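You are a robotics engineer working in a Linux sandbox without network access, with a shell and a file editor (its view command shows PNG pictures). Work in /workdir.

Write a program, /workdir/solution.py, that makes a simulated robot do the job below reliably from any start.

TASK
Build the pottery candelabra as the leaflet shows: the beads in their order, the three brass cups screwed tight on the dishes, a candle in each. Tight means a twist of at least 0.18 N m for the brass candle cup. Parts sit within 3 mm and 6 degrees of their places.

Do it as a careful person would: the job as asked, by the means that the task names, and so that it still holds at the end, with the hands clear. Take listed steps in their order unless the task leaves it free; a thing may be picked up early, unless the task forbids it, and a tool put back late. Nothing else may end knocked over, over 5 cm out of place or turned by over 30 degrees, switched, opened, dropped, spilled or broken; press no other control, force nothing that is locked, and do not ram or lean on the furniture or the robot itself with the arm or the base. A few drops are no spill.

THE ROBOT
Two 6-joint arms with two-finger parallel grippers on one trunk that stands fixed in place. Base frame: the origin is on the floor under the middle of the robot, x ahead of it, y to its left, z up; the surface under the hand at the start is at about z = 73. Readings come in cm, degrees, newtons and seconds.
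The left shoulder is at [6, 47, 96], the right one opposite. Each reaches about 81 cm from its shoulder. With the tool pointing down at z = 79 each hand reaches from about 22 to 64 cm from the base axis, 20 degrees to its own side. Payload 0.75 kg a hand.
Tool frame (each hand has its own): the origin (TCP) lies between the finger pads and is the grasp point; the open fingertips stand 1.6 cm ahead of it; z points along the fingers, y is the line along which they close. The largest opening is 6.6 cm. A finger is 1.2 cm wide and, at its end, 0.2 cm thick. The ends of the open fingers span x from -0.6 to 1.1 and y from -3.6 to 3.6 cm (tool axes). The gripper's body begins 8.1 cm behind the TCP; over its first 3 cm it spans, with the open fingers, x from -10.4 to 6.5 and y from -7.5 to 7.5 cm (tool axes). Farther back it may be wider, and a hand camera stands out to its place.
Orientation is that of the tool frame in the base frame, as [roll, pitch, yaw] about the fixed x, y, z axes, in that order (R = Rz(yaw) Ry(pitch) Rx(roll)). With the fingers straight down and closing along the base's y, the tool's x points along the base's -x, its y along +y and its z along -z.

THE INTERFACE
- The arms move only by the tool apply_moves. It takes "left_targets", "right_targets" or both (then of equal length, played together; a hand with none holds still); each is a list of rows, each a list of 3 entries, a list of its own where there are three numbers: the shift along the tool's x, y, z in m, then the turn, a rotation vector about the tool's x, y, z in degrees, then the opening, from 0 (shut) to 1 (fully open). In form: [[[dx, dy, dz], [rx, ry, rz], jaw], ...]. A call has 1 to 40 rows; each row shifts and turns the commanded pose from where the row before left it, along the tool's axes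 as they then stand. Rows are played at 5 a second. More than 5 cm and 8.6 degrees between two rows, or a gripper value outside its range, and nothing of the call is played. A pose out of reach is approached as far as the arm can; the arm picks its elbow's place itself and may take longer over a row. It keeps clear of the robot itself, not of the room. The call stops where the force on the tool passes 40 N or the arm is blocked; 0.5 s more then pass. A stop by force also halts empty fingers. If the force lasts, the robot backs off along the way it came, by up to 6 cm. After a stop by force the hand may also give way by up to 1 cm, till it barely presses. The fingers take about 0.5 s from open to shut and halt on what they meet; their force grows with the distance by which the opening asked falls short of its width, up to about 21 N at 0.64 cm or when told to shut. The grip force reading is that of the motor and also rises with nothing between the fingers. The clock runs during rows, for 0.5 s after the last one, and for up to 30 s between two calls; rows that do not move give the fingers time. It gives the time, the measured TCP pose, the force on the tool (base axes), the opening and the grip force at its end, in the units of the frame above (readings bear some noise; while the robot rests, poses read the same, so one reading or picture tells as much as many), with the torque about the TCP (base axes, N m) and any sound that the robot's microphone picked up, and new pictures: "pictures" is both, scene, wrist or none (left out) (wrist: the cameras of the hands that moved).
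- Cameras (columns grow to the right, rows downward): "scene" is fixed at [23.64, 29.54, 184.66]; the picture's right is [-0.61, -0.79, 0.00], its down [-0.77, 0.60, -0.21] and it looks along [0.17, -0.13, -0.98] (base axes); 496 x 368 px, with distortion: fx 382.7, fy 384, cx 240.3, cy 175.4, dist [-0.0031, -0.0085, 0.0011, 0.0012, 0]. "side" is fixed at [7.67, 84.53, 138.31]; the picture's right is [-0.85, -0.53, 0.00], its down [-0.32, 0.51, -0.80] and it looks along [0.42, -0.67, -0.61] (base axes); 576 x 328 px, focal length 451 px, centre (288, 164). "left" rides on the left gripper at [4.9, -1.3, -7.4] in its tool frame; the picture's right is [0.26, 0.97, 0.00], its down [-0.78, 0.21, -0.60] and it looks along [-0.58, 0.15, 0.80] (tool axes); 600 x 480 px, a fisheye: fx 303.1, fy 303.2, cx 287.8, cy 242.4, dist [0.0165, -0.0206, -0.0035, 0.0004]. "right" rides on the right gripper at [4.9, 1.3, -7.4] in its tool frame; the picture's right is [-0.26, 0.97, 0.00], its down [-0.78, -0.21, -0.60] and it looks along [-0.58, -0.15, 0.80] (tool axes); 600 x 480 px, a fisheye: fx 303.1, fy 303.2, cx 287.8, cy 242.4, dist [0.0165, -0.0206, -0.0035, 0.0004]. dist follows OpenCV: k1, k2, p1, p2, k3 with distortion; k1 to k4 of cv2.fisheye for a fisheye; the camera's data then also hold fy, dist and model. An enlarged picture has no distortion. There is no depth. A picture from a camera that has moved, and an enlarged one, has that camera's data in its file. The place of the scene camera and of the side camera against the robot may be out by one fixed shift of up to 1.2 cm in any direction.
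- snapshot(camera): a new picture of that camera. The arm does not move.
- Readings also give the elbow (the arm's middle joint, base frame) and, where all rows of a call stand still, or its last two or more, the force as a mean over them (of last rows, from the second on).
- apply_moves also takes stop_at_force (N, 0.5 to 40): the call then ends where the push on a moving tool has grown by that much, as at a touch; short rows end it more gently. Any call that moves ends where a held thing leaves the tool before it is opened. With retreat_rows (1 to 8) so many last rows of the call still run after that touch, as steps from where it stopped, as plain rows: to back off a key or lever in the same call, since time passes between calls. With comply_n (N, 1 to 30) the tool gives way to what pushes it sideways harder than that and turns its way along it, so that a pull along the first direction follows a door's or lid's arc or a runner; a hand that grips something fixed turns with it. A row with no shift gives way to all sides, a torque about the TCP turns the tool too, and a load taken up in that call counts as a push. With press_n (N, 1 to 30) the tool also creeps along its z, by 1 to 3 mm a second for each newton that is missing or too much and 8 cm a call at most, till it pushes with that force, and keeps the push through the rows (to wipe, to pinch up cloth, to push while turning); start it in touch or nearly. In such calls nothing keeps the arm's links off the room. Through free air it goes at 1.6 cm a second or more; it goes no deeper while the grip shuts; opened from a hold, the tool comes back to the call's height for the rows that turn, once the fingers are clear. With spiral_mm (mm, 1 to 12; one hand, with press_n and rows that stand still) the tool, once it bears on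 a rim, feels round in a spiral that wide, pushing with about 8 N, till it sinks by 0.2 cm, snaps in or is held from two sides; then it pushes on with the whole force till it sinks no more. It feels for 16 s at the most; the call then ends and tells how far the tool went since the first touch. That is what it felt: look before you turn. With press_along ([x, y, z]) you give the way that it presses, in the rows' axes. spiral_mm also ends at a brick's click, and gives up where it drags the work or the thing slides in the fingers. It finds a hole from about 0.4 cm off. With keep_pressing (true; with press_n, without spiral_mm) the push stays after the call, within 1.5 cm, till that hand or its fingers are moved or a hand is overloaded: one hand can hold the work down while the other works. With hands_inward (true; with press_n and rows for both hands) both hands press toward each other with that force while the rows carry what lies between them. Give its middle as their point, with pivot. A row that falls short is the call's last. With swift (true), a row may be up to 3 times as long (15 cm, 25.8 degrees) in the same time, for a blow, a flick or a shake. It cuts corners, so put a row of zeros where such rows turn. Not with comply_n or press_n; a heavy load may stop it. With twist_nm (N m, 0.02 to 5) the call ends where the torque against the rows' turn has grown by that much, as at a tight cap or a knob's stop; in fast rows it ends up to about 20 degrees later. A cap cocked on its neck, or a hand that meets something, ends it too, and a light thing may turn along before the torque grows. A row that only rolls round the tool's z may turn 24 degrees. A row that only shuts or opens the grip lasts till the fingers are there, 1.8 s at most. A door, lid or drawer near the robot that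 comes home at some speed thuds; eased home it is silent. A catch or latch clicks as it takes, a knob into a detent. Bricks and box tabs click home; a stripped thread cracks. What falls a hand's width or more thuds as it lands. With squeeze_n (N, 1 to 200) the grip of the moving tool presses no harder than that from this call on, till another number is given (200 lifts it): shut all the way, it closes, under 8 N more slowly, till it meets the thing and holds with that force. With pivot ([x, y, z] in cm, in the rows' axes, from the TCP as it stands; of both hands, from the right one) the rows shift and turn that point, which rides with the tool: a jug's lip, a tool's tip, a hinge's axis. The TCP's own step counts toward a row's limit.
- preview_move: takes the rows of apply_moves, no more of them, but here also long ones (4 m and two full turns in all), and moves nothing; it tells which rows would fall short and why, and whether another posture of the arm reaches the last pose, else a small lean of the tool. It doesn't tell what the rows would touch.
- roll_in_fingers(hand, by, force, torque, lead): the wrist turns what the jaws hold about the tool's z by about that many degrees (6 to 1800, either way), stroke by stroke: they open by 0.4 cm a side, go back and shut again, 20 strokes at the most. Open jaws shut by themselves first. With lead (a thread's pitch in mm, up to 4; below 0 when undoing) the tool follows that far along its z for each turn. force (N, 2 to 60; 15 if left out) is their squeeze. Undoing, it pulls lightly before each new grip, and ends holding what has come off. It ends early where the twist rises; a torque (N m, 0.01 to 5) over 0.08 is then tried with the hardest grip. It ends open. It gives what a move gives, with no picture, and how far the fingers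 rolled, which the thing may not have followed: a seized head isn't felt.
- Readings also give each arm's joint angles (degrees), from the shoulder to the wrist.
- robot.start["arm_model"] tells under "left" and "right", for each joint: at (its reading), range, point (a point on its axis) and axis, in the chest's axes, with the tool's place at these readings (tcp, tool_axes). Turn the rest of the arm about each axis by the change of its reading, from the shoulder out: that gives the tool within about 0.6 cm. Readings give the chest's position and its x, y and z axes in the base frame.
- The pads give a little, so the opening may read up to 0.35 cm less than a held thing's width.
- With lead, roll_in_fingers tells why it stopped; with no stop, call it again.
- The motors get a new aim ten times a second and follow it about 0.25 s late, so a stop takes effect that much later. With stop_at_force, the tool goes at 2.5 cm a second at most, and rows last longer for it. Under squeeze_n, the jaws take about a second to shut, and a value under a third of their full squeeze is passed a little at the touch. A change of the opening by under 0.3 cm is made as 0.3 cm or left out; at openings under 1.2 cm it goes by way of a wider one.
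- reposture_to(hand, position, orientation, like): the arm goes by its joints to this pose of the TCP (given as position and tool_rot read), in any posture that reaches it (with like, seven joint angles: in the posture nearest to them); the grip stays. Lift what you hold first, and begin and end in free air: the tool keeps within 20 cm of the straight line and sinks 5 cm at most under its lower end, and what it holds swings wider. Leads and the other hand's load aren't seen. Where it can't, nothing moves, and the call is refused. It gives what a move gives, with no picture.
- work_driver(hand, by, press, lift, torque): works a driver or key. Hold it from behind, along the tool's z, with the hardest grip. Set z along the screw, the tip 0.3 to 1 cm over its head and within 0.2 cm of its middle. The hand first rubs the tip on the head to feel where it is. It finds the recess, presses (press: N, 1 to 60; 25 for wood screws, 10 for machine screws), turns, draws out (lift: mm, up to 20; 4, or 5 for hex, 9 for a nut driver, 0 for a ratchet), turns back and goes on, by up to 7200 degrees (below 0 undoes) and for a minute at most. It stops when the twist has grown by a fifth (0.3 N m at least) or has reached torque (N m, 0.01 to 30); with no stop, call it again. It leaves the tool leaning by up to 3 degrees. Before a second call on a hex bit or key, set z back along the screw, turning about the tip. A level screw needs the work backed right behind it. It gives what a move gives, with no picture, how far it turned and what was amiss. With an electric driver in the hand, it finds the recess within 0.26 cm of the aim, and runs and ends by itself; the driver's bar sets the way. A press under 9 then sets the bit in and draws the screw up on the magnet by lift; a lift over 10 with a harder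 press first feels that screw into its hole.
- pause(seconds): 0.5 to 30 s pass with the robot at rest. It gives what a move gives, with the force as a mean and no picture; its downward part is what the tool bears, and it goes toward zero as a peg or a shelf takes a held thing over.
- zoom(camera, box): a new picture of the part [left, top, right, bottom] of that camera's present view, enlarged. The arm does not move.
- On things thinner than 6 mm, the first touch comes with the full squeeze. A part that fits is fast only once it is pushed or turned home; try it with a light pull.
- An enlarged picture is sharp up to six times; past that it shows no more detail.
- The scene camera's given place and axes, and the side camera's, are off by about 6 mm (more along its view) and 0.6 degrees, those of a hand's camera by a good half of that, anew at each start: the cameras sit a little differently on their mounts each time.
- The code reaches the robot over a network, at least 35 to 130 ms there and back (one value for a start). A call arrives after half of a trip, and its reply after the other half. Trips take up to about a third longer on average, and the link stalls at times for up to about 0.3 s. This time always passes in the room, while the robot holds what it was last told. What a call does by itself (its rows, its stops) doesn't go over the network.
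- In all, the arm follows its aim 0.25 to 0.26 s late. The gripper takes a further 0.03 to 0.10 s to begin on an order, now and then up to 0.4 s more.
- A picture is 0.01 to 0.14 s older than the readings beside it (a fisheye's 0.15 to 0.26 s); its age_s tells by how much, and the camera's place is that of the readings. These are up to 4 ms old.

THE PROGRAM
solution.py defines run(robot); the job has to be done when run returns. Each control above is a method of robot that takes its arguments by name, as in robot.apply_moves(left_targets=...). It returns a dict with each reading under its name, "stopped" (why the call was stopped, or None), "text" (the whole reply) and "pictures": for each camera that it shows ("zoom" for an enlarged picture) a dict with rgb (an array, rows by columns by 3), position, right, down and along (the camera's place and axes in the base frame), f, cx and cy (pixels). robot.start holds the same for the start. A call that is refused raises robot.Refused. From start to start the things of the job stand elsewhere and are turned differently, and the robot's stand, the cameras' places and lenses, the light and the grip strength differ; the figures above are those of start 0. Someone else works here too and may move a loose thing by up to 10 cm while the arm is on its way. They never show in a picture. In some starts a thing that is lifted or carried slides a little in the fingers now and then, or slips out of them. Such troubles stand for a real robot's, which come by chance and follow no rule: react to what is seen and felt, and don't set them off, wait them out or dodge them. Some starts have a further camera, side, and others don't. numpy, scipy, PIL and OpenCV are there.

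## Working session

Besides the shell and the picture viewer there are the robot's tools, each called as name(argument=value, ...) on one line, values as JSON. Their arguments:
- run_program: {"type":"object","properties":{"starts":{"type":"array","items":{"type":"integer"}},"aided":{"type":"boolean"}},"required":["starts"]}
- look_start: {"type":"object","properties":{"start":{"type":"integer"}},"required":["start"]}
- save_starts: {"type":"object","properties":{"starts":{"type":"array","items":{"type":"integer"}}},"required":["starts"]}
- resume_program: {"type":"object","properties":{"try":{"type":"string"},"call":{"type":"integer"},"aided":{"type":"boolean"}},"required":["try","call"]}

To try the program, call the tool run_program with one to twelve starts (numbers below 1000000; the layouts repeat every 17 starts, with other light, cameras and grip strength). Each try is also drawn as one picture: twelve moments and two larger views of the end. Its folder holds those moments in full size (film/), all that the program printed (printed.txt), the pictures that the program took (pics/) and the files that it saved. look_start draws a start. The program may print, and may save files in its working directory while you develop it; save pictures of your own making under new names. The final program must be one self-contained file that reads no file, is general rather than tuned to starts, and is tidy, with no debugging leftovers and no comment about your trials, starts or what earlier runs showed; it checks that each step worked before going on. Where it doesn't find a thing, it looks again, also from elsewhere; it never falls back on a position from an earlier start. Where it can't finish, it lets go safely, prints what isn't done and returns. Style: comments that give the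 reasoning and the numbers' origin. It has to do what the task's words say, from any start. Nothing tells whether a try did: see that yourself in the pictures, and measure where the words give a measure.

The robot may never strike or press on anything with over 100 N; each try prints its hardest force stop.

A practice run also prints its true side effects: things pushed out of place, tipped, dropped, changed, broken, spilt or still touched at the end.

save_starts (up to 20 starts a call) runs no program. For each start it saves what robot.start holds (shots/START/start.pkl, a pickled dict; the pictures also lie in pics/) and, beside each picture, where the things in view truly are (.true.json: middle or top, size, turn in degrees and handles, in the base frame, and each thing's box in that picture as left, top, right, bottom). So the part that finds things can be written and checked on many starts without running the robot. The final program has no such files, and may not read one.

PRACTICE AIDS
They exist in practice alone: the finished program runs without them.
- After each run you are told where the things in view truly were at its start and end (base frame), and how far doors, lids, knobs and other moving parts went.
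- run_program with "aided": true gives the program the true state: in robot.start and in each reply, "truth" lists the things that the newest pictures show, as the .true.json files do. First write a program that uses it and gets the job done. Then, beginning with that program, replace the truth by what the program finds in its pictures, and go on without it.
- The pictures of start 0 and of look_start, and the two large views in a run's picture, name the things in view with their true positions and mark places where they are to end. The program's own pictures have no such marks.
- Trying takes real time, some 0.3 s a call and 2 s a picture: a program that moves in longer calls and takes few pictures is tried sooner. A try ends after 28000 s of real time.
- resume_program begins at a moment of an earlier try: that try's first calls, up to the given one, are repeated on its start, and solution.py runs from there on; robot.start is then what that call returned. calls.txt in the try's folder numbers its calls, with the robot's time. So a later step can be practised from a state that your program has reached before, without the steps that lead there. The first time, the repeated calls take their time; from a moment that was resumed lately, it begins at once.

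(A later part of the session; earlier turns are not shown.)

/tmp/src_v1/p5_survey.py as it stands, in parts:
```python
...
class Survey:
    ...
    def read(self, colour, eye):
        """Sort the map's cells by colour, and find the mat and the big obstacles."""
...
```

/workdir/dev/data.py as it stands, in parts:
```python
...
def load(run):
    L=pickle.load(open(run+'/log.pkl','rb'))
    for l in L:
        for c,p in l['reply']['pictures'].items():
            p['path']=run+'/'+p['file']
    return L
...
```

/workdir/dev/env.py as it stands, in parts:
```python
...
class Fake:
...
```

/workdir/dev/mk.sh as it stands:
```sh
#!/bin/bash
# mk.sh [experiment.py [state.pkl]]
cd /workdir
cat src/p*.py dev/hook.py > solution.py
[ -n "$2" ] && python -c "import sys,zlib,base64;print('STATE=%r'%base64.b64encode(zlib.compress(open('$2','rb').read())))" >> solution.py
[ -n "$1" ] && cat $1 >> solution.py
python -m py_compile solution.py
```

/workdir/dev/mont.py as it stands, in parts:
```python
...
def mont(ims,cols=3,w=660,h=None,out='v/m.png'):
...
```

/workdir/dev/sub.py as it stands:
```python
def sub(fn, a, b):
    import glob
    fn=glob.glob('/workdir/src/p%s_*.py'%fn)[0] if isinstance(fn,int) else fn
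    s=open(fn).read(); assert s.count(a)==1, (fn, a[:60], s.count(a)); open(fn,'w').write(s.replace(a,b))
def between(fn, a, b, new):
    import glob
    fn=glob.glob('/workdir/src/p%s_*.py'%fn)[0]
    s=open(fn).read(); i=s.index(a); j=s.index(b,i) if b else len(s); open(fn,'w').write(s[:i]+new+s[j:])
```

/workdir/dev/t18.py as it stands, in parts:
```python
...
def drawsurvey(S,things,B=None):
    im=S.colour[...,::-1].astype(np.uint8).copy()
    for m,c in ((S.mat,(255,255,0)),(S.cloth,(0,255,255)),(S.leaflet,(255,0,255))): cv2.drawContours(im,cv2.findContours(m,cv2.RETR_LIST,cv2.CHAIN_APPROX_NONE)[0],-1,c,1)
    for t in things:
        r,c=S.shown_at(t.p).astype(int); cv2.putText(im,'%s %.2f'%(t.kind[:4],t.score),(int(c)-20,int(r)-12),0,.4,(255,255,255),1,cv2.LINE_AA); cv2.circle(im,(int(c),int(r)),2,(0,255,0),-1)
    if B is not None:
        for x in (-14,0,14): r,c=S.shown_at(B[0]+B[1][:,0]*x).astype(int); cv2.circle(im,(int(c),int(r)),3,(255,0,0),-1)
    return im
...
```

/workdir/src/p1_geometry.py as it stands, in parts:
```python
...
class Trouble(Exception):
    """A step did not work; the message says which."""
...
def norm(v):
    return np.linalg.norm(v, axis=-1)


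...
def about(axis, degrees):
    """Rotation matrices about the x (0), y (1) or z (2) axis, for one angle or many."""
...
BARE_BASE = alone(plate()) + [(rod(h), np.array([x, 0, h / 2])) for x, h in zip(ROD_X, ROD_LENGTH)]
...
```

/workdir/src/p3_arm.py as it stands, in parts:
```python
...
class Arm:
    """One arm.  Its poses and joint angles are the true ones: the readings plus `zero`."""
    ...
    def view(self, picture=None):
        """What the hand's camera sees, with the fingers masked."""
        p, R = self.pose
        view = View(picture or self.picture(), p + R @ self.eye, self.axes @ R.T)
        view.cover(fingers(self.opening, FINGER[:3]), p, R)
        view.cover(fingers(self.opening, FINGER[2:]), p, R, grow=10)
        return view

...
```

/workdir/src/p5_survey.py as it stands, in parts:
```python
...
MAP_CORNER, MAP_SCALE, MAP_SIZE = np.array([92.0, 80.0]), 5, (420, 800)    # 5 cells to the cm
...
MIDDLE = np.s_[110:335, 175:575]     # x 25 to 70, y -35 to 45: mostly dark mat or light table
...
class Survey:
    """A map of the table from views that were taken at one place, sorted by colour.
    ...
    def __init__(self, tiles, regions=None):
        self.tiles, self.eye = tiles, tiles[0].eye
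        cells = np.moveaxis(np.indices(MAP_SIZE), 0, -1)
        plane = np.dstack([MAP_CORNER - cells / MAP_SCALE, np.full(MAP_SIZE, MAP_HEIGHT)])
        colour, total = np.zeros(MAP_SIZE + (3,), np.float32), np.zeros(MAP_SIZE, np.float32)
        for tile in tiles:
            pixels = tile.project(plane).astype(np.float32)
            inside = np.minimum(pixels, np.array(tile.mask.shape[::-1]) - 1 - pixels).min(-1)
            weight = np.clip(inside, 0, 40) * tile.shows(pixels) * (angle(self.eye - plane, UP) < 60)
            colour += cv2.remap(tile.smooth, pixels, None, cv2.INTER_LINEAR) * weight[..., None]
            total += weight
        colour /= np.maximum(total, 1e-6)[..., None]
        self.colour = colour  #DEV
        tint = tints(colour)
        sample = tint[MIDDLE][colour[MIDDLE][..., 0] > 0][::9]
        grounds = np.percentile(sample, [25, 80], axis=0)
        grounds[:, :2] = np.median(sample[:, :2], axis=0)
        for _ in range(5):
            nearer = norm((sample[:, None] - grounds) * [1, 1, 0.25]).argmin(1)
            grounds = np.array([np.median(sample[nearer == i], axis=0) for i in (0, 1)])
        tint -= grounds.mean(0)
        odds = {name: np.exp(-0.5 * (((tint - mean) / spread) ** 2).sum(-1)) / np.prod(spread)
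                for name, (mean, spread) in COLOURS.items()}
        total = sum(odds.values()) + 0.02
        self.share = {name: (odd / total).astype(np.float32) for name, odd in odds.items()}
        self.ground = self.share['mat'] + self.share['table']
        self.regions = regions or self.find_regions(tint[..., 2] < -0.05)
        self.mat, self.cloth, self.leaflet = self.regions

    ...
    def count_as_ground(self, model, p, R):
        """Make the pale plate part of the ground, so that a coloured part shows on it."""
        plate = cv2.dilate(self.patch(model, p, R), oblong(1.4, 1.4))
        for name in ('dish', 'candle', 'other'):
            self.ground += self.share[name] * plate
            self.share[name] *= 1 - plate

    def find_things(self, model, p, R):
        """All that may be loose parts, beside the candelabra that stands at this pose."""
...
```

```bash
cd /workdir && sed -n 270,530p src/p8_job.py; cat dev/env.py dev/t18.py dev/t20.py
```

```text
        arm.move(goal - 2.5 * plan.R[:, 2], plan.R)
        arm.move(goal, plan.R, pace=1, free=False)
        self.close_on(arm, 2 * ROD_RADIUS, 'middle rod')
        # The hand sinks with the plate as that comes off the mat.
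        under = base.p + np.mgrid[-13:14:2, -4:5, 0:1].reshape(3, -1).T @ about(2, base.yaw).T
        way = np.outer(np.linspace(0, 1, 30), shift)
        way[:, 2] = self.room.floor(under + way[:, None]).mean(1) - self.room.floor(under).mean()
        p, R = arm.pose
        self.unsure = True
        arm.glide(arm.inverse(p + way, np.broadcast_to(R, (30, 3, 3))), 0.8, free=False)
        base.p = base.p + arm.pose[0] - p
        arm.release(3.0)
        self.withdraw(arm)

    def present(self, arm, index):
        """Hold a part just over its place.  Returns the base's pose as the hand then sees it,
        or None if that can't be done with this grip."""
        base, held = self.base, arm.held
        middle = np.array([ROD_X[index], 0, base.mouth(index, held.kind) + held.shape.half])
        for _ in range(4):
            plan, planned = self.plan.mount(arm, held, index), held.R[:, 2]
            debug('mount cost %.1f' % plan.cost, 'lean %.0f' % angle(arm.held.R[:, 2], -UP), arm.inverse(plan.p, plan.R))  #DEV
            if not plan.possible:
                return None
            R = self.wound_back(arm, plan.p, plan.R) if held.kind == 'cup' else plan.R
            seen = base.p, base.R
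            for height, go in ((HOVER, partial(self.bring, arm)),
                               (1.3, partial(arm.move, pace=1, picture=True)),
                               (0.9, partial(arm.move, pace=1))):
                R = swing(R @ held.R[:, 2], seen[1][:, 2]) @ R
                go(seen[0] + seen[1] @ (middle + height * UP) - R @ held.p, R)
                if height < 1:
                    return seen
                seen = base.sight(arm, self.look_in_hand(arm))
                if angle(planned, held.R[:, 2]) > 3:       # it has swung in the fingers
                    break
        raise Trouble(f'the {held.kind} does not stay put in the fingers')

    def mount(self, arm, index):
        """Put the held part on its rod, or a candle into its cup, and let go of it.

        Returns False, with the part still in the hand, if it has to be gripped another way.
        """
        base, held = self.base, arm.held
        kind, half = held.kind, held.shape.half
        try:
            for _ in range(3):
                seen = self.present(arm, index)
                if not seen:
                    return False
                axis, foot = seen[1][:, 2], held.p - half * held.R[:, 2]
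                mouth = seen[0] + seen[1] @ [ROD_X[index], 0, base.mouth(index, kind)]
                # The chamfers end 0.22 cm down; a cup goes 0.4 cm before its thread bears.
                entered = arm.thread(foot, mouth, axis, 0.31 if kind == 'cup' else 0.5)
                debug('entered', entered)  #DEV
                base.loosen([0.3, 0.3, 0.03, 0.2, 0.2, 1.5])
                if entered:
                    break
                arm.move(arm.pose[0] + 2 * axis, pace=1)
            else:
                raise Trouble(f'the {kind} does not go on')
            # A cup is pressed onto its thread and a candle home; the others drop the last 0.2 cm.
            seat = base.seat(index, kind) - half - base.mouth(index, kind)
            end = {'cup': -0.65, 'candle': seat - 0.45}.get(kind, seat + 0.2)
            arm.move(arm.pose[0] + (arm.miss(foot, mouth) @ axis + end) * axis, pace=0.8, free=False)
            debug('down', seen[1].T @ -arm.miss(foot, mouth), '%.2f' % seat, arm.reply[arm.side + '_wrist_force'])  #DEV
            if kind == 'cup':
                self.stroke(arm)
            else:
                arm.release(open_for(kind, 0.6))
                self.withdraw(arm, picture=True)
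            return True
        finally:
            # One that has slipped out over the rod may be in its place all the same.
            if arm.held is None and norm((arm.pose[0] - base.rods()[index])[:2]) < 9:
                base.stacks[index].append(kind)

    # ---- the cups

    @staticmethod
    def wound_back(arm, p, R):
        """The tool's axes with the last joint turned back to the beginning of a stroke."""
        return arm.forward(np.r_[arm.inverse(p, R)[:5], -STROKE * arm.sign])[1]

    def stroke(self, arm):
        """Turn the held cup on by one stroke and let go.  Returns the twist that it reached."""
        q6 = arm.q[5]  #DEV
        twists = [arm.roll(STROKE - arm.sign * arm.q[5], 12, twist_nm=0.12)]
        debug('stroke %.2f' % twists[0], 'turned %.1f' % (arm.sign * (arm.q[5] - q6)), arm.pose[0], arm.reply[arm.side + '_wrist_force'], arm.opening)  #DEV
        reached = 0.0
        if arm.reply['stopped'] or twists[0] > 0.15:
            # At its seat it is turned on in small steps.  The fingers slip on it from 0.2 to
            # 0.35 N m and would walk off it in a long slide, hence no more than 40 degrees.
            # One reading scatters by 0.035 N m, so three are averaged.
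            while len(twists) < 17 and arm.sign * arm.q[5] < HIGHEST[5] - 3 and reached < FIRM:
                twists.append(arm.roll(2.5, 3))
                if len(twists) > 3:
                    reached = max(reached, np.mean(twists[-3:]) - WRIST_FRICTION)
            debug('  steps', np.array(twists), 'reached %.3f' % reached)  #DEV
        # The fingers open under load: to take the strain off first might twist the cup back.
        arm.held = None
        arm.grip(open_for('cup', 0.5))
        return reached

    def tighten(self, index):
        """Screw down the cup that sits on a rod, stroke by stroke, until it is tight."""
        base, held = self.base, gripped('cup', 0)
        stack = base.stacks[index]
        stack.pop()
        plans = [self.plan.mount(arm, held, index) for arm in self.arms]
        stack.append('cup')
        plan = min(plans, key=lambda plan: plan.cost + 100 * plan.arm.parked)
        arm = plan.arm
        if not plan.possible:
            raise Trouble('no hand can get at the cup from above')
        if norm(arm.pose[0] - plan.p) > 2:
            self.use(arm)
            arm.jaw = open_for('cup', 1.0) / FULL_OPENING
            p = base.p + base.R @ [ROD_X[index], 0, base.seat(index, 'cup', -1) + 5]
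            self.bring(arm, p, self.wound_back(arm, p, plan.R), picture=False)
        for _ in range(10):
            arm.roll(-STROKE - arm.sign * arm.q[5], 24)
            arm.follow([], picture=True, free=False)
            fit, high, axis = self.look_at_top(arm, index)
            if fit.score < 0.45:
                return False
            R = swing(arm.pose[1][:, 2], -axis) @ arm.pose[1]
            arm.move(fit.p - R @ held.p, R, pace=0.8)
            arm.settle(held.p, fit.p, axis, 0.07)
            self.close_on(arm, 2 * held.shape.radius, 'cup')
            arm.move(arm.pose[0] - 0.1 * axis, pace=1, free=False)
            twist = self.stroke(arm)
            base.loosen([0.1, 0.1, 0.02, 0.1, 0.1, 2.0])
            if twist > TIGHT + 0.025:
                self.withdraw(arm, picture=True)
                return True
        raise Trouble('the cup does not come tight')

    # ---- the steps; each tells whether it is done, and is repeated until it is

    def place_base(self):
        """Bring the base to where it stands firm and every rod can be reached from above."""
        if self.surveyed is not None:
            self.use(min(self.arms, key=lambda arm: norm(arm.shoulder - self.base.p)))
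        near = self.plan.distances(self.base.rods()).min(0).max() < UPRIGHT_REACH + 1.5
        # It turns as it is pulled, and may end up on the mat's edge after all.
        if near and self.drags >= (1 if angle(self.base.R[:, 2], UP) < 1.5 else 2):
            return True
        shift, in_way, plan = self.plan.drag()
        debug('drag', shift, [t.kind for t in in_way], plan.arm.side, 'cost %.1f' % plan.cost)  #DEV
        if norm(shift) < 2:
            return True
        if in_way:
            self.set_down(self.fetch(in_way[:1], None), shift=shift)
        elif not self.use(plan.arm):
            self.drag(plan, shift)
            self.drags += 1
        return False

    def add(self, index, level):
        """Do one of the leaflet's steps on one rod."""
        kind, stack = LEAFLET[level][index], self.base.stacks[index]
        if len(stack) == level:
            if len(self.plan.failures) > 1 or not self.loose(kind):
                self.look_around(kind)
            things = self.loose(kind)
            blocker = self.plan.blocker(things, index)
            if blocker:
                self.set_down(self.fetch([blocker], None))
                return False
            arm = self.fetch(things, index)
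            if not self.mount(arm, index):
                self.set_down(arm, index)
                return False
        if kind == 'cup' and not self.tighten(index) or not self.sits(index):
            stack.pop()
            raise Trouble(f'the {kind} is not on its rod')
        return True

    def sits(self, index):
        """Whether the top part of a stack is really there, looking from several sides if need be."""
        base = self.base
        kind = base.stacks[index][-1]
        arms = [arm for arm in self.arms if not arm.parked]
        for attempt in range(4):
            if attempt or not arms:
                point = base.p + base.R @ [ROD_X[index], 0, base.seat(index, kind, -1)]
                plan = self.plan.viewpoint(point, attempt)
                self.use(plan.arm)
                self.bring(plan.arm, plan.p, plan.R)
                arms = [plan.arm]
            fit, high, _ = self.look_at_top(arms[0], index)
            if fit.score > 0.5:
                if abs(high) > 0.3:
                    print(f'The {kind} on rod {index + 1} seems to sit {high:.1f} cm high.')
                return True
        return False

    def recover(self):
        """After trouble: put down what is held, get the hands clear and look at the table anew."""
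        for arm in self.arms:
            if arm.held:
                arm.grip(0)
            if arm.held and arm.opening > 2 * arm.held.shape.radius - 0.8:
                self.set_down(arm)
            elif not arm.parked and arm.jaw < 0.1:
                arm.release(max(arm.opening + 1, 3))
        self.survey()

    def insist(self, task, step, *arguments):
        """Repeat a step until it is done, recovering from trouble in between."""
        debug('=====', task)  #DEV
        self.plan.variety, self.plan.failures, reason = 0.0, [], 'it takes too many moves'
        for _ in range(12):
            try:
                if self.unsure:
                    self.recover()
                if step(*arguments):
                    return
            except (Trouble, self.robot.Refused) as trouble:
                debug('TROUBLE', trouble)  #DEV
                self.unsure, reason = True, trouble
                self.plan.variety += 1.5
        raise Trouble(f'could not {task}: {reason}')

    def finish(self):
        """Let go safely and take the hands away."""
        for arm in self.arms:
            for _ in range(3):
                try:
                    if arm.held:
                        self.set_down(arm)
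                    if arm.jaw < 0.1:
                        arm.release(arm.opening + 1.5)
                    self.park(arm)
                except (Trouble, self.robot.Refused) as trouble:
                    print(f'The {arm.side} hand was held up: {trouble}.')


def run(robot):
    robot = Log(robot)  #DEV
    job = Job(robot)
    try:
        job.insist('bring the base within reach', job.place_base)
        for level, kinds in enumerate(LEAFLET):
            for index in (0, 2, 1):
                job.insist(f'put a {kinds[index]} on rod {index + 1}', job.add, index, level)
                checkpoint(job)  #DEV
        print('The candelabra is built.')
    except Trouble as trouble:
        print(f'Not finished: {trouble}.  The steps after that are not done either.')
    job.finish()
import os, sys, glob, pickle, json, time
os.environ['DEVOUT']='1'; sys.path.insert(0,'/workdir/dev')
for _f in sorted(glob.glob('/workdir/src/p*.py'))+['/workdir/dev/hook.py']: exec(compile(open(_f).read(),_f,'exec'))
from mont import mont
from data import load, pic
class Fake:
    def __init__(s,start): s.start=start
def calls(run):
    out=[]; f=open(run+'/calls.pkl','rb')
    while True:
        try: l=pickle.load(f)
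        except EOFError: return out
        for p in l['reply']['pictures'].values(): p['path']=run+'/'+p['file']
        out.append(l)
def withrgb(p): p=dict(p); p['rgb']=cv2.imread(p['path'])[...,::-1].copy(); return p
exec(open('dev/env.py').read())
class Tiles:
    def __init__(s,run):
        L=load(run); s.t=[pic(l) for l in L if l['tag']=='tile']; s.start={'pictures':{'scene':{'rgb':np.zeros((368,496,3))}}}
    def zoom(s,**k): return {'pictures':{'zoom':s.t.pop(0)}}
def drawsurvey(S,things,B=None):
    im=S.colour[...,::-1].astype(np.uint8).copy()
    for m,c in ((S.mat,(255,255,0)),(S.cloth,(0,255,255)),(S.leaflet,(255,0,255))): cv2.drawContours(im,cv2.findContours(m,cv2.RETR_LIST,cv2.CHAIN_APPROX_NONE)[0],-1,c,1)
    for t in things:
        r,c=S.shown_at(t.p).astype(int); cv2.putText(im,'%s %.2f'%(t.kind[:4],t.score),(int(c)-20,int(r)-12),0,.4,(255,255,255),1,cv2.LINE_AA); cv2.circle(im,(int(c),int(r)),2,(0,255,0),-1)
    if B is not None:
        for x in (-14,0,14): r,c=S.shown_at(B[0]+B[1][:,0]*x).astype(int); cv2.circle(im,(int(c),int(r)),3,(255,0,0),-1)
    return im
if __name__=='__main__':
  out=[]
  for run in sorted(glob.glob('runs/00[457]_*')):
    r=Tiles(run)
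    if not r.t: continue
    t0=time.time(); S=Survey(r); t1=time.time(); B=S.find_base(); t2=time.time(); th=S.find_things(BARE_BASE,*B); t3=time.time()
    s=int(run.split('start')[1]); T=json.load(open(f'shots/{s%17}/pics/000_scene.true.json'))['things']
    off=B[0][:2]-T[0]['centre'][:2]; err=[]
    for t in T[1:]:
        k={'drip':'dish','beeswax':'candle'}.get(t['name'].split()[0],t['name'].split()[0]); c=[x for x in th if x.kind==k]
        err.append(min(norm(x.p[:2]-off-t['centre'][:2]) for x in c) if c else 99)
    print(s,'t %.1f %.1f %.1f'%(t1-t0,t2-t1,t3-t2),'off',off,'max err %.1f'%max(err),{k:' '.join('%.2f%s'%(x.score,'L'*int(x.R[2,2]<.5)) for x in th if x.kind==k) for k in SHAPES})
    out.append(drawsurvey(S,th,B))
  mont(out[:6],2,800); mont(out[6:],2,800,out='v/m2.png')
# planner dry run on surveyed layouts
__name__='x'
exec(open('dev/t18.py').read())
import pickle
def dry(run):
    s=int(run.split('start')[1]); r=Tiles(run)
    if not r.t: return
    fn='dev/sv_%d.pkl'%s
    if not os.path.exists(fn):
        S=Survey(r); B=S.find_base(); th=S.find_things(BARE_BASE,*B)
        pickle.dump((S.mat,S.cloth,S.leaflet,B,[(t.kind,t.p,t.R,t.score) for t in th]),open(fn,'wb'))
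    class S: pass
    S.mat,S.cloth,S.leaflet,B,th=pickle.load(open(fn,'rb')); th=[Thing(*t) for t in th]
    off=np.r_[json.load(open(f'shots/{s%17}/pics/000_scene.true.json'))['things'][0]['centre'][:2]-B[0][:2],0]; B=(B[0]+off,B[1])
    robot=Fake(pickle.load(open('shots/0/start.pkl','rb'))); arms=[Arm(robot,h) for h in ('left','right')]
    base=Base(arms,*B); P=Planner(arms); room=P.room=Room(S,th,base); room.slide(off); out=[]
    def go(arm,p,R): arm.read=arm.inverse(p,R); arm.parked=False; arms[1-arms.index(arm)].parked=True
    def fetch(things,index):
        pl=P.grasp(things,index)
        if not pl.possible: raise Trouble('no grasp')
        go(pl.arm,pl.p,pl.R); pl.arm.held=pl.held; room.things.remove(pl.thing); out.append('%s:%s(%.0f,%.0f)L%.0f c%.0f'%(pl.arm.side[0],pl.thing.kind,*pl.thing.p[:2],angle(pl.held.R[:,2],-UP),pl.cost)); return pl.arm
    def down(arm,index=None,shift=None):
        pl=P.set_down(arm,index,shift)
        if not pl.possible: raise Trouble('no spot')
        h=arm.held; room.things.append(Thing(h.kind,pl.p+pl.R@h.p,pl.R@h.R,1)); arm.held=None; out.append('-> (%.0f,%.0f)%s c%.0f'%(*room.things[-1].p[:2],'L'*int(room.things[-1].R[2,2]<.5),pl.cost))
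    t0=time.time()
    try:
        for k in range(8):
            shift,way,pl=P.drag(); out.append('drag %s+%s yaw %.0f %s c%.0f'%(base.p[:2],shift[:2],base.yaw,pl.arm.side,pl.cost))
            if not way: break
            down(fetch(way[:1],None),shift=shift)
        base.p=base.p+shift; base.p[2]=room.floor(base.p)+1.83
        for kinds in LEAFLET:
            out.append('\n  ')
            for i in (0,2,1):
                for k in range(6):
                    bl=P.blocker([t for t in room.things if t.kind==kinds[i]],i)
                    if bl: out.append('BLOCK'); down(fetch([bl],None)); continue
                    arm=fetch([t for t in room.things if t.kind==kinds[i]],i); pl=P.mount(arm,arm.held,i)
                    if pl.possible: base.stacks[i].append(kinds[i]); arm.held=None; out.append('m%.0f |'%pl.cost); break
                    down(arm,i)
                else: raise Trouble('loops')
    except Trouble as e:
        out.append('TROUBLE %s'%e)
        for t in room.things[:0]:
            for arm in arms:
                for lean in (50,55,60,65,70,75):
                    h=gripped(t.kind,lean); R=leaning(arm.bearing(t.p),lean); p=t.p-R@h.p
                    print(t.kind,t.p,arm.side,lean,'spare %.1f'%arm.spare(p,R),room.arm_gaps(arm,arm.inverse(p,R),4,[t]))
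    print(s,'%.0fs'%(time.time()-t0),' '.join(out))
for run in sorted(glob.glob('runs/00[457]_*')):
    if len(sys.argv)<2 or run.split('start')[1] in sys.argv[1:]: dry(run)
```

```bash
cd /workdir && sed -i 's/S=Survey(r)/S=Survey(overhead_tiles(r))/' dev/t18.py dev/t20.py && sed -i 's/th=\[Thing(\*t) for t in th\]/th=[Thing(*t) for t in th]; S.regions=(S.mat,S.cloth,S.leaflet)/' dev/t20.py && (time python dev/t18.py 2>&1 | grep -v "base in map") ; (time python dev/t20.py 1 14 2>&1 | tail -40); ls runs
```

```text
17 t 0.9 1.0 6.5 off [0.4 0.3] max err 0.4 {'diamond': '0.85 0.81', 'ball': '0.86 0.78 0.77', 'barrel': '0.82', 'disc': '0.80 0.79 0.78', 'dish': '0.88 0.86 0.85', 'cup': '0.80 0.79 0.76', 'candle': '0.89 0.85 0.80'}
22 t 1.1 1.0 5.6 off [-0.4 -0. ] max err 1.3 {'diamond': '0.85 0.79', 'ball': '0.82 0.77 0.76', 'barrel': '0.89L', 'disc': '0.79 0.76 0.75', 'dish': '0.90 0.86 0.85', 'cup': '0.83 0.81 0.69', 'candle': '0.84 0.80 0.80'}
26 t 0.9 0.9 6.8 off [0.64 1.38] max err 1.3 {'diamond': '0.83 0.82', 'ball': '0.84 0.83 0.82', 'barrel': '0.83', 'disc': '0.80 0.78 0.74', 'dish': '0.85 0.85 0.83', 'cup': '0.81 0.80 0.78 0.44L', 'candle': '0.84 0.82 0.81 0.50L 0.45L'}
29 t 0.7 0.8 6.0 off [ 1.71 -0.31] max err 1.0 {'diamond': '0.83 0.80', 'ball': '0.83 0.83 0.81', 'barrel': '0.79', 'disc': '0.79 0.77 0.77', 'dish': '0.87 0.86 0.67', 'cup': '0.86L 0.83 0.78', 'candle': '0.79 0.78 0.77'}
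30 t 0.6 0.7 5.5 off [-0.53 -0.7 ] max err 0.8 {'diamond': '0.82 0.77', 'ball': '0.81 0.76 0.75', 'barrel': '0.84', 'disc': '0.79 0.78 0.75', 'dish': '0.84 0.84 0.80', 'cup': '0.82 0.65 0.59', 'candle': '0.68 0.68 0.67'}
32 t 0.6 0.6 3.9 off [ 1.25 -0.36] max err 1.2 {'diamond': '0.83 0.71', 'ball': '0.85 0.83 0.73', 'barrel': '0.81', 'disc': '0.88 0.86 0.81', 'dish': '0.90 0.90 0.86', 'cup': '0.83 0.83 0.75', 'candle': '0.81 0.81 0.78'}
1 t 0.6 0.7 4.8 off [-1.65  0.9 ] max err 0.5 {'diamond': '0.84 0.69', 'ball': '0.79 0.78 0.77', 'barrel': '0.79', 'disc': '0.80 0.76 0.72', 'dish': '0.89 0.87 0.78', 'cup': '0.83 0.82 0.69', 'candle': '0.78 0.78 0.74'}
14 t 0.6 0.7 4.1 off [-0.1   0.87] max err 0.9 {'diamond': '0.85 0.84', 'ball': '0.85 0.83 0.76', 'barrel': '0.83', 'disc': '0.84 0.84 0.83', 'dish': '0.86 0.85 0.73', 'cup': '0.80 0.79 0.69L', 'candle': '0.83 0.81 0.78'}
16 t 0.7 0.7 8.3 off [-0.57  2.15] max err 0.6 {'diamond': '0.84 0.79', 'ball': '0.81 0.80 0.76', 'barrel': '0.73', 'disc': '0.80 0.74 0.71', 'dish': '0.79 0.79 0.76', 'cup': '0.80 0.78 0.61', 'candle': '0.73 0.72 0.70'}
1 9s drag [49.8  1.6]+[-19.   1.] yaw 84 right c1 
   l:diamond(46,21)L25 c2 m1 | r:diamond(57,-41)L25 c4 m2 | l:ball(64,9)L40 c-3 m1 | 
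   l:ball(44,52)L15 c1 m1 | r:ball(44,-19)L25 c2 m1 | r:disc(68,-13)L45 c-4 m1 | 
   r:disc(62,-31)L25 c1 m0 | l:disc(53,32)L20 c2 m0 | l:barrel(46,28)L20 c0 m0 | 
   l:dish(71,27)L40 c-2 m1 | r:dish(53,-29)L25 c2 m1 | r:dish(28,-19)L15 c1 m1 | 
   r:cup(33,-35)L0 c6 m6 | l:cup(60,34)L0 c7 m6 | r:cup(31,-42)L0 c8 m7 | 
   l:candle(63,4)L45 c-6 m0 | r:candle(60,-3)L40 c-5 m0 | l:candle(69,35)L30 c-1 m0 |
14 11s drag [41.1 14.6]+[-7. -5.] yaw 0 right c1 
   r:diamond(60,-13)L25 c2 m1 | r:diamond(29,1)L40 c3 m2 | l:ball(65,12)L40 c-3 m1 | 
   l:ball(30,-13)L25 c1 m1 | l:ball(32,39)L20 c2 m1 | l:disc(59,3)L40 c-4 m1 | 
   l:disc(64,49)L25 c1 m0 | r:disc(40,-23)L35 c3 m0 | l:barrel(44,42)L15 c2 m1 | 
   l:dish(54,47)L20 c1 m1 | r:dish(62,-24)L35 c2 m0 | r:dish(50,-31)L25 c1 m0 | 
   l:cup(49,-9)L45 c16 -> (48,24) c3 l:cup(48,24)L0 c6 m6 | l:cup(58,39)L54 c16 -> (54,39) c1 l:cup(54,39)L0 c6 m6 | r:cup(58,-38)L0 c26 -> (24,-3) c8 l:cup(24,-3)L0 c7 m6 | 
   l:candle(67,2)L54 c-8 m1 | l:candle(67,37)L35 c0 m0 | r:candle(54,-12)L30 c1 m0 |
002_start0
003_start0
004_start0
005_start17
005_start22
005_start26
005_start29
005_start30
005_start32
006_start13
007_start1
007_start14
007_start16
009_start0
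009_start1
010_start6
010_start9
011_start6
011_start9
012_start9
013_start26
014_start26
015_start26
016_start2
017_start2
017_start26
018_start0
018_start1
018_start17
018_start19
018_start2
018_start26
018_start3
018_start36
018_start4
018_start5
019_start2
020_start2
021_start0
021_start2
021_start26
real	1m6.142s
user	1m5.689s
sys	0m0.866s

real	0m20.585s
user	0m20.643s
sys	0m0.031s
```

```bash
cd /workdir && cat > dev/t21.py <<'E'
__name__='x'
exec(open('dev/t18.py').read())
out=[]
for s in (0,1,5,9,14,16):
    st=pickle.load(open(f'shots/{s}/start.pkl','rb')); robot=Fake(st); arms=[Arm(robot,h) for h in ('left','right')]
    T=json.load(open(f'shots/{s}/pics/000_scene.true.json'))['things']
    for arm in arms[:2]:
        t0=time.time()
        z=np.zeros(MAP_SIZE,np.uint8)
        S=Survey([arm.view(st['pictures'][arm.side])],(z,z,z))
        p=np.array(T[0]['centre']); p[2]=75.7; R=about(2,T[0].get('turn',T[0].get('yaw',0)))
        S.count_as_ground(BARE_BASE[:1],p,R)
        th=S.find_things(BARE_BASE[1:],p,R)
        print(s,arm.side,'%.1fs'%(time.time()-t0),['%s %.0f %.0f %.2f'%(t.kind,*t.p[:2],t.score) for t in th])
        out.append(drawsurvey(S,th))
print(T[0])
mont(out[:6],2,800)
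E
python dev/t21.py
```

```text
0 left 5.9s ['cup 68 38 0.82', 'barrel 45 49 0.80', 'diamond 47 30 0.77', 'ball 31 41 0.75', 'ball 69 21 0.73', 'candle 58 23 0.67', 'candle 60 14 0.66', 'candle 58 33 0.60', 'disc 53 -20 0.45', 'cup 66 49 0.43', 'disc 49 42 0.43']
0 right 7.9s ['dish 51 -18 0.72', 'cup 60 -17 0.68', 'dish 60 -24 0.66', 'disc 24 -14 0.53', 'ball 33 -25 0.50', 'disc 59 -10 0.48', 'dish 77 -10 0.45', 'diamond 42 -43 0.40']
1 left 7.8s ['cup 38 -35 0.75', 'dish 32 -18 0.74', 'ball 70 10 0.73', 'candle 65 -3 0.69', 'candle 69 4 0.67', 'diamond 49 22 0.65', 'candle 78 40 0.57', 'cup 65 37 0.57', 'dish 79 30 0.53', 'cup 34 -39 0.42']
1 right 5.9s ['ball 44 -18 0.81', 'dish 53 -28 0.75', 'cup 33 -34 0.72', 'cup 30 -41 0.66', 'dish 27 -17 0.65', 'diamond 57 -39 0.62', 'disc 60 -29 0.60', 'disc 68 -12 0.53', 'diamond 45 25 0.43']
5 left 3.1s ['ball 69 22 0.65']
5 right 5.3s ['cup 36 -30 0.83', 'cup 69 -25 0.76', 'ball 50 -16 0.75', 'dish 38 -7 0.70', 'dish 68 -13 0.67', 'barrel 41 44 0.60', 'disc 59 -23 0.60', 'disc 67 7 0.59', 'diamond 59 -14 0.57', 'diamond 44 33 0.43']
9 left 8.9s ['cup 72 34 0.83', 'ball 38 34 0.83', 'ball 55 20 0.81', 'diamond 41 -10 0.77', 'candle 65 16 0.70', 'ball 38 -16 0.67', 'disc 59 6 0.61', 'candle 65 19 0.61', 'diamond 46 31 0.61', 'dish 77 43 0.60', 'cup 36 -21 0.49', 'cup 34 -22 0.47', 'dish 46 -24 0.43', 'cup 41 -31 0.42']
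9 right 9.5s ['ball 40 -20 0.73', 'diamond 42 -13 0.65', 'dish 51 -29 0.62', 'cup 35 -42 0.60', 'diamond 42 30 0.48', 'diamond 45 -49 0.45']
14 left 3.8s ['cup 48 -11 0.87', 'barrel 45 41 0.86', 'cup 60 37 0.79', 'ball 33 39 0.73', 'candle 71 35 0.63', 'ball 65 9 0.48', 'dish 75 26 0.45', 'candle 17 43 0.41']
14 right 6.5s ['cup 53 -12 0.77', 'ball 34 -16 0.71', 'diamond 32 -2 0.63', 'dish 70 -30 0.58', 'candle 59 -14 0.55', 'diamond 66 -16 0.50', 'dish 32 8 0.44', 'cup 43 -26 0.42']
16 left 3.7s ['cup 65 38 0.82', 'barrel 43 39 0.80', 'ball 63 10 0.79', 'disc 55 25 0.68', 'diamond 39 20 0.54', 'dish 37 64 0.45', 'dish 74 18 0.44']
16 right 5.6s ['diamond 31 -32 0.76', 'cup 46 -25 0.74', 'ball 37 -22 0.73', 'dish 65 -33 0.65', 'candle 55 -21 0.64', 'cup 48 -32 0.61', 'diamond 40 17 0.58', 'cup 31 -40 0.56', 'cup 29 -40 0.50', 'dish 77 -2 0.41']
{'name': 'candelabra base', 'centre': [43.5, 0.7, 80.3], 'size': [28.4, 8.8, 12.9], 'yaw': -83.0, 'tilt': 0, 'foot_top_z': [73.9, 86.8], 'box': [178, 144, 283, 206]}
```

View /workdir/v/m.png

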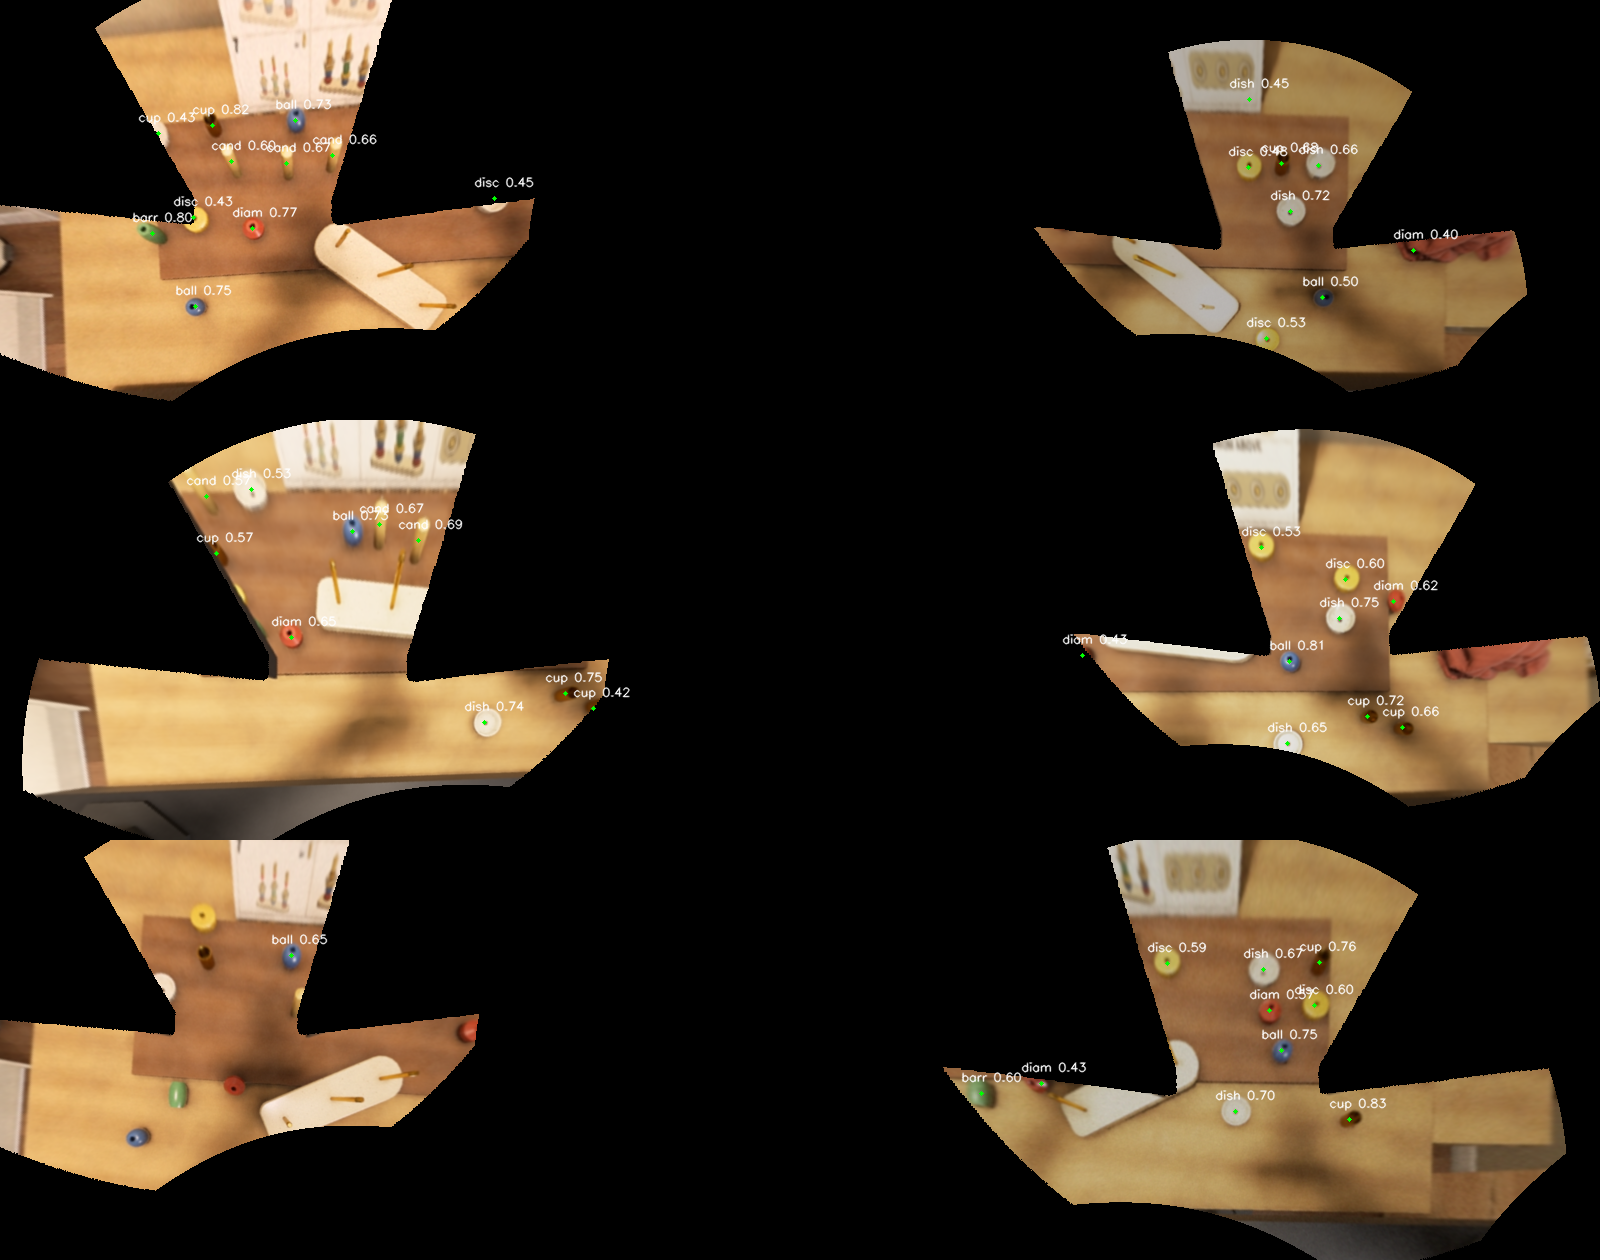

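```bash
cd /workdir && cat > /tmp/e.py <<'E'
exec(open('dev/sub.py').read())
sub(5,"""        sample = tint[MIDDLE][colour[MIDDLE][..., 0] > 0][::9]
        grounds = np.percentile(sample, [25, 80], axis=0)
        grounds[:, :2] = np.median(sample[:, :2], axis=0)
        for _ in range(5):
            nearer = norm((sample[:, None] - grounds) * [1, 1, 0.25]).argmin(1)
            grounds = np.array([np.median(sample[nearer == i], axis=0) for i in (0, 1)])
        tint -= grounds.mean(0)
""","""        sample = tint[MIDDLE][total[MIDDLE] > 0][::9]
        if regions:
            on_mat = regions[0][MIDDLE][total[MIDDLE] > 0][::9] > 0
        else:
            on_mat = sample[:, 2] < np.percentile(sample[:, 2], [25, 80]).mean()
        if on_mat.all() or not on_mat.any():
            raise Trouble('the mat and the table do not both show')
        for _ in range(1 if regions else 5):
            grounds = np.array([np.median(sample[part], axis=0) for part in (on_mat, ~on_mat)])
            on_mat = norm((sample[:, None] - grounds) * [1, 1, 0.25]).argmin(1) == 0
        tint -= grounds.mean(0)
""")
E
python /tmp/e.py && cat > dev/t21.py <<'E'
__name__='x'
exec(open('dev/t18.py').read())
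out=[]
for s,sv in ((0,17),(1,1),(5,22),(9,26),(14,14),(16,16)):
    st=pickle.load(open(f'shots/{s}/start.pkl','rb')); robot=Fake(st); arms=[Arm(robot,h) for h in ('left','right')]
    T=json.load(open(f'shots/{s}/pics/000_scene.true.json'))['things']
    reg=pickle.load(open('dev/sv_%d.pkl'%sv,'rb'))[:3]
    for arm in arms[:2]:
        t0=time.time()
        S=Survey([arm.view(st['pictures'][arm.side])],reg)
        p=np.array(T[0]['centre']); p[2]=75.7; R=about(2,T[0]['yaw'])
        S.count_as_ground(BARE_BASE[:1],p,R)
        th=S.find_things(BARE_BASE[1:],p,R)
        print(s,arm.side,'%.1fs'%(time.time()-t0),['%s %.0f %.0f %.2f'%(t.kind,*t.p[:2],t.score) for t in th])
E
python dev/t21.py; python dev/t18.py 2>&1 | grep -v "base in map" | cut -c1-60; bash dev/mk.sh
```

```text
0 left 5.6s ['diamond 46 29 0.82', 'cup 67 38 0.79', 'barrel 45 49 0.78', 'ball 31 41 0.75', 'ball 68 21 0.71', 'candle 58 23 0.66', 'candle 59 14 0.66', 'candle 60 34 0.61', 'disc 53 -19 0.44', 'cup 65 48 0.43', 'disc 49 42 0.42']
0 right 5.9s ['cup 60 -16 0.75', 'dish 50 -18 0.71', 'dish 59 -24 0.71', 'ball 33 -25 0.62', 'disc 59 -10 0.59', 'disc 24 -13 0.50']
1 left 7.8s ['ball 69 9 0.78', 'cup 38 -35 0.76', 'dish 32 -18 0.73', 'candle 65 -3 0.70', 'diamond 49 22 0.70', 'candle 78 40 0.58', 'cup 64 36 0.56', 'dish 81 32 0.52', 'cup 35 -40 0.43', 'cup 69 4 0.43']
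1 right 4.3s ['ball 44 -18 0.79', 'cup 33 -34 0.74', 'dish 52 -28 0.72', 'cup 30 -41 0.71', 'disc 61 -29 0.65', 'dish 27 -17 0.64', 'diamond 57 -39 0.62', 'disc 67 -12 0.58', 'diamond 45 24 0.42']
5 left 4.6s ['barrel 41 45 0.87', 'ball 68 22 0.80', 'cup 68 39 0.79', 'ball 32 53 0.73', 'diamond 43 33 0.68', 'disc 75 39 0.65', 'diamond 54 -14 0.55', 'candle 58 21 0.54', 'dish 45 79 0.48', 'dish 63 48 0.44', 'dish 34 80 0.41']
5 right 5.4s ['cup 36 -30 0.84', 'cup 67 -24 0.78', 'ball 50 -16 0.77', 'dish 67 -13 0.70', 'dish 38 -7 0.70', 'diamond 58 -14 0.66', 'disc 66 6 0.61', 'disc 58 -23 0.61', 'barrel 41 44 0.61', 'dish 29 -54 0.45', 'diamond 44 32 0.42']
9 left 8.6s ['cup 71 33 0.84', 'ball 55 19 0.80', 'ball 38 34 0.77', 'diamond 40 -9 0.76', 'candle 64 16 0.72', 'candle 60 19 0.71', 'ball 38 -16 0.67', 'diamond 46 31 0.63', 'disc 58 6 0.62', 'dish 77 43 0.58', 'cup 35 -20 0.51', 'cup 36 -23 0.43', 'dish 46 -22 0.42', 'cup 41 -30 0.42']
9 right 3.2s ['cup 35 -42 0.85', 'ball 40 -20 0.84', 'diamond 42 -13 0.80', 'dish 51 -28 0.73', 'disc 39 -29 0.58', 'diamond 42 29 0.53']
14 left 3.0s ['cup 47 -10 0.85', 'barrel 45 40 0.85', 'cup 59 37 0.75', 'ball 33 39 0.73', 'candle 70 35 0.63', 'ball 64 10 0.45', 'candle 17 43 0.41']
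14 right 4.6s ['cup 53 -12 0.74', 'ball 34 -16 0.71', 'dish 68 -28 0.62', 'diamond 32 -2 0.62', 'candle 58 -14 0.59', 'diamond 65 -16 0.58', 'dish 32 8 0.44', 'cup 43 -26 0.42']
16 left 2.8s ['barrel 42 38 0.81', 'cup 64 37 0.80', 'ball 62 10 0.78', 'disc 54 24 0.71', 'diamond 39 20 0.63', 'dish 37 64 0.45']
16 right 4.4s ['diamond 31 -32 0.78', 'cup 45 -25 0.75', 'ball 37 -22 0.74', 'dish 64 -33 0.67', 'candle 55 -21 0.66', 'cup 47 -32 0.62', 'diamond 40 17 0.59', 'disc 31 -41 0.56']
17 t 0.8 0.7 6.1 off [0.4 0.3] max err 0.4 {'diamond': '0.85
22 t 0.7 0.7 5.1 off [-0.4 -0. ] max err 1.3 {'diamond': '0.
26 t 0.6 0.7 6.4 off [0.64 1.38] max err 1.3 {'diamond': '0.
29 t 0.6 0.7 5.6 off [ 1.71 -0.31] max err 1.0 {'diamond': '
30 t 0.6 0.7 5.4 off [-0.53 -0.7 ] max err 0.8 {'diamond': '
32 t 0.6 0.7 3.8 off [ 1.25 -0.36] max err 1.2 {'diamond': '
1 t 0.6 0.6 4.5 off [-1.65  0.9 ] max err 0.5 {'diamond': '0
14 t 0.6 0.6 3.8 off [-0.1   0.87] max err 0.9 {'diamond': '
16 t 0.7 0.6 8.0 off [-0.57  2.15] max err 0.6 {'diamond': '
```

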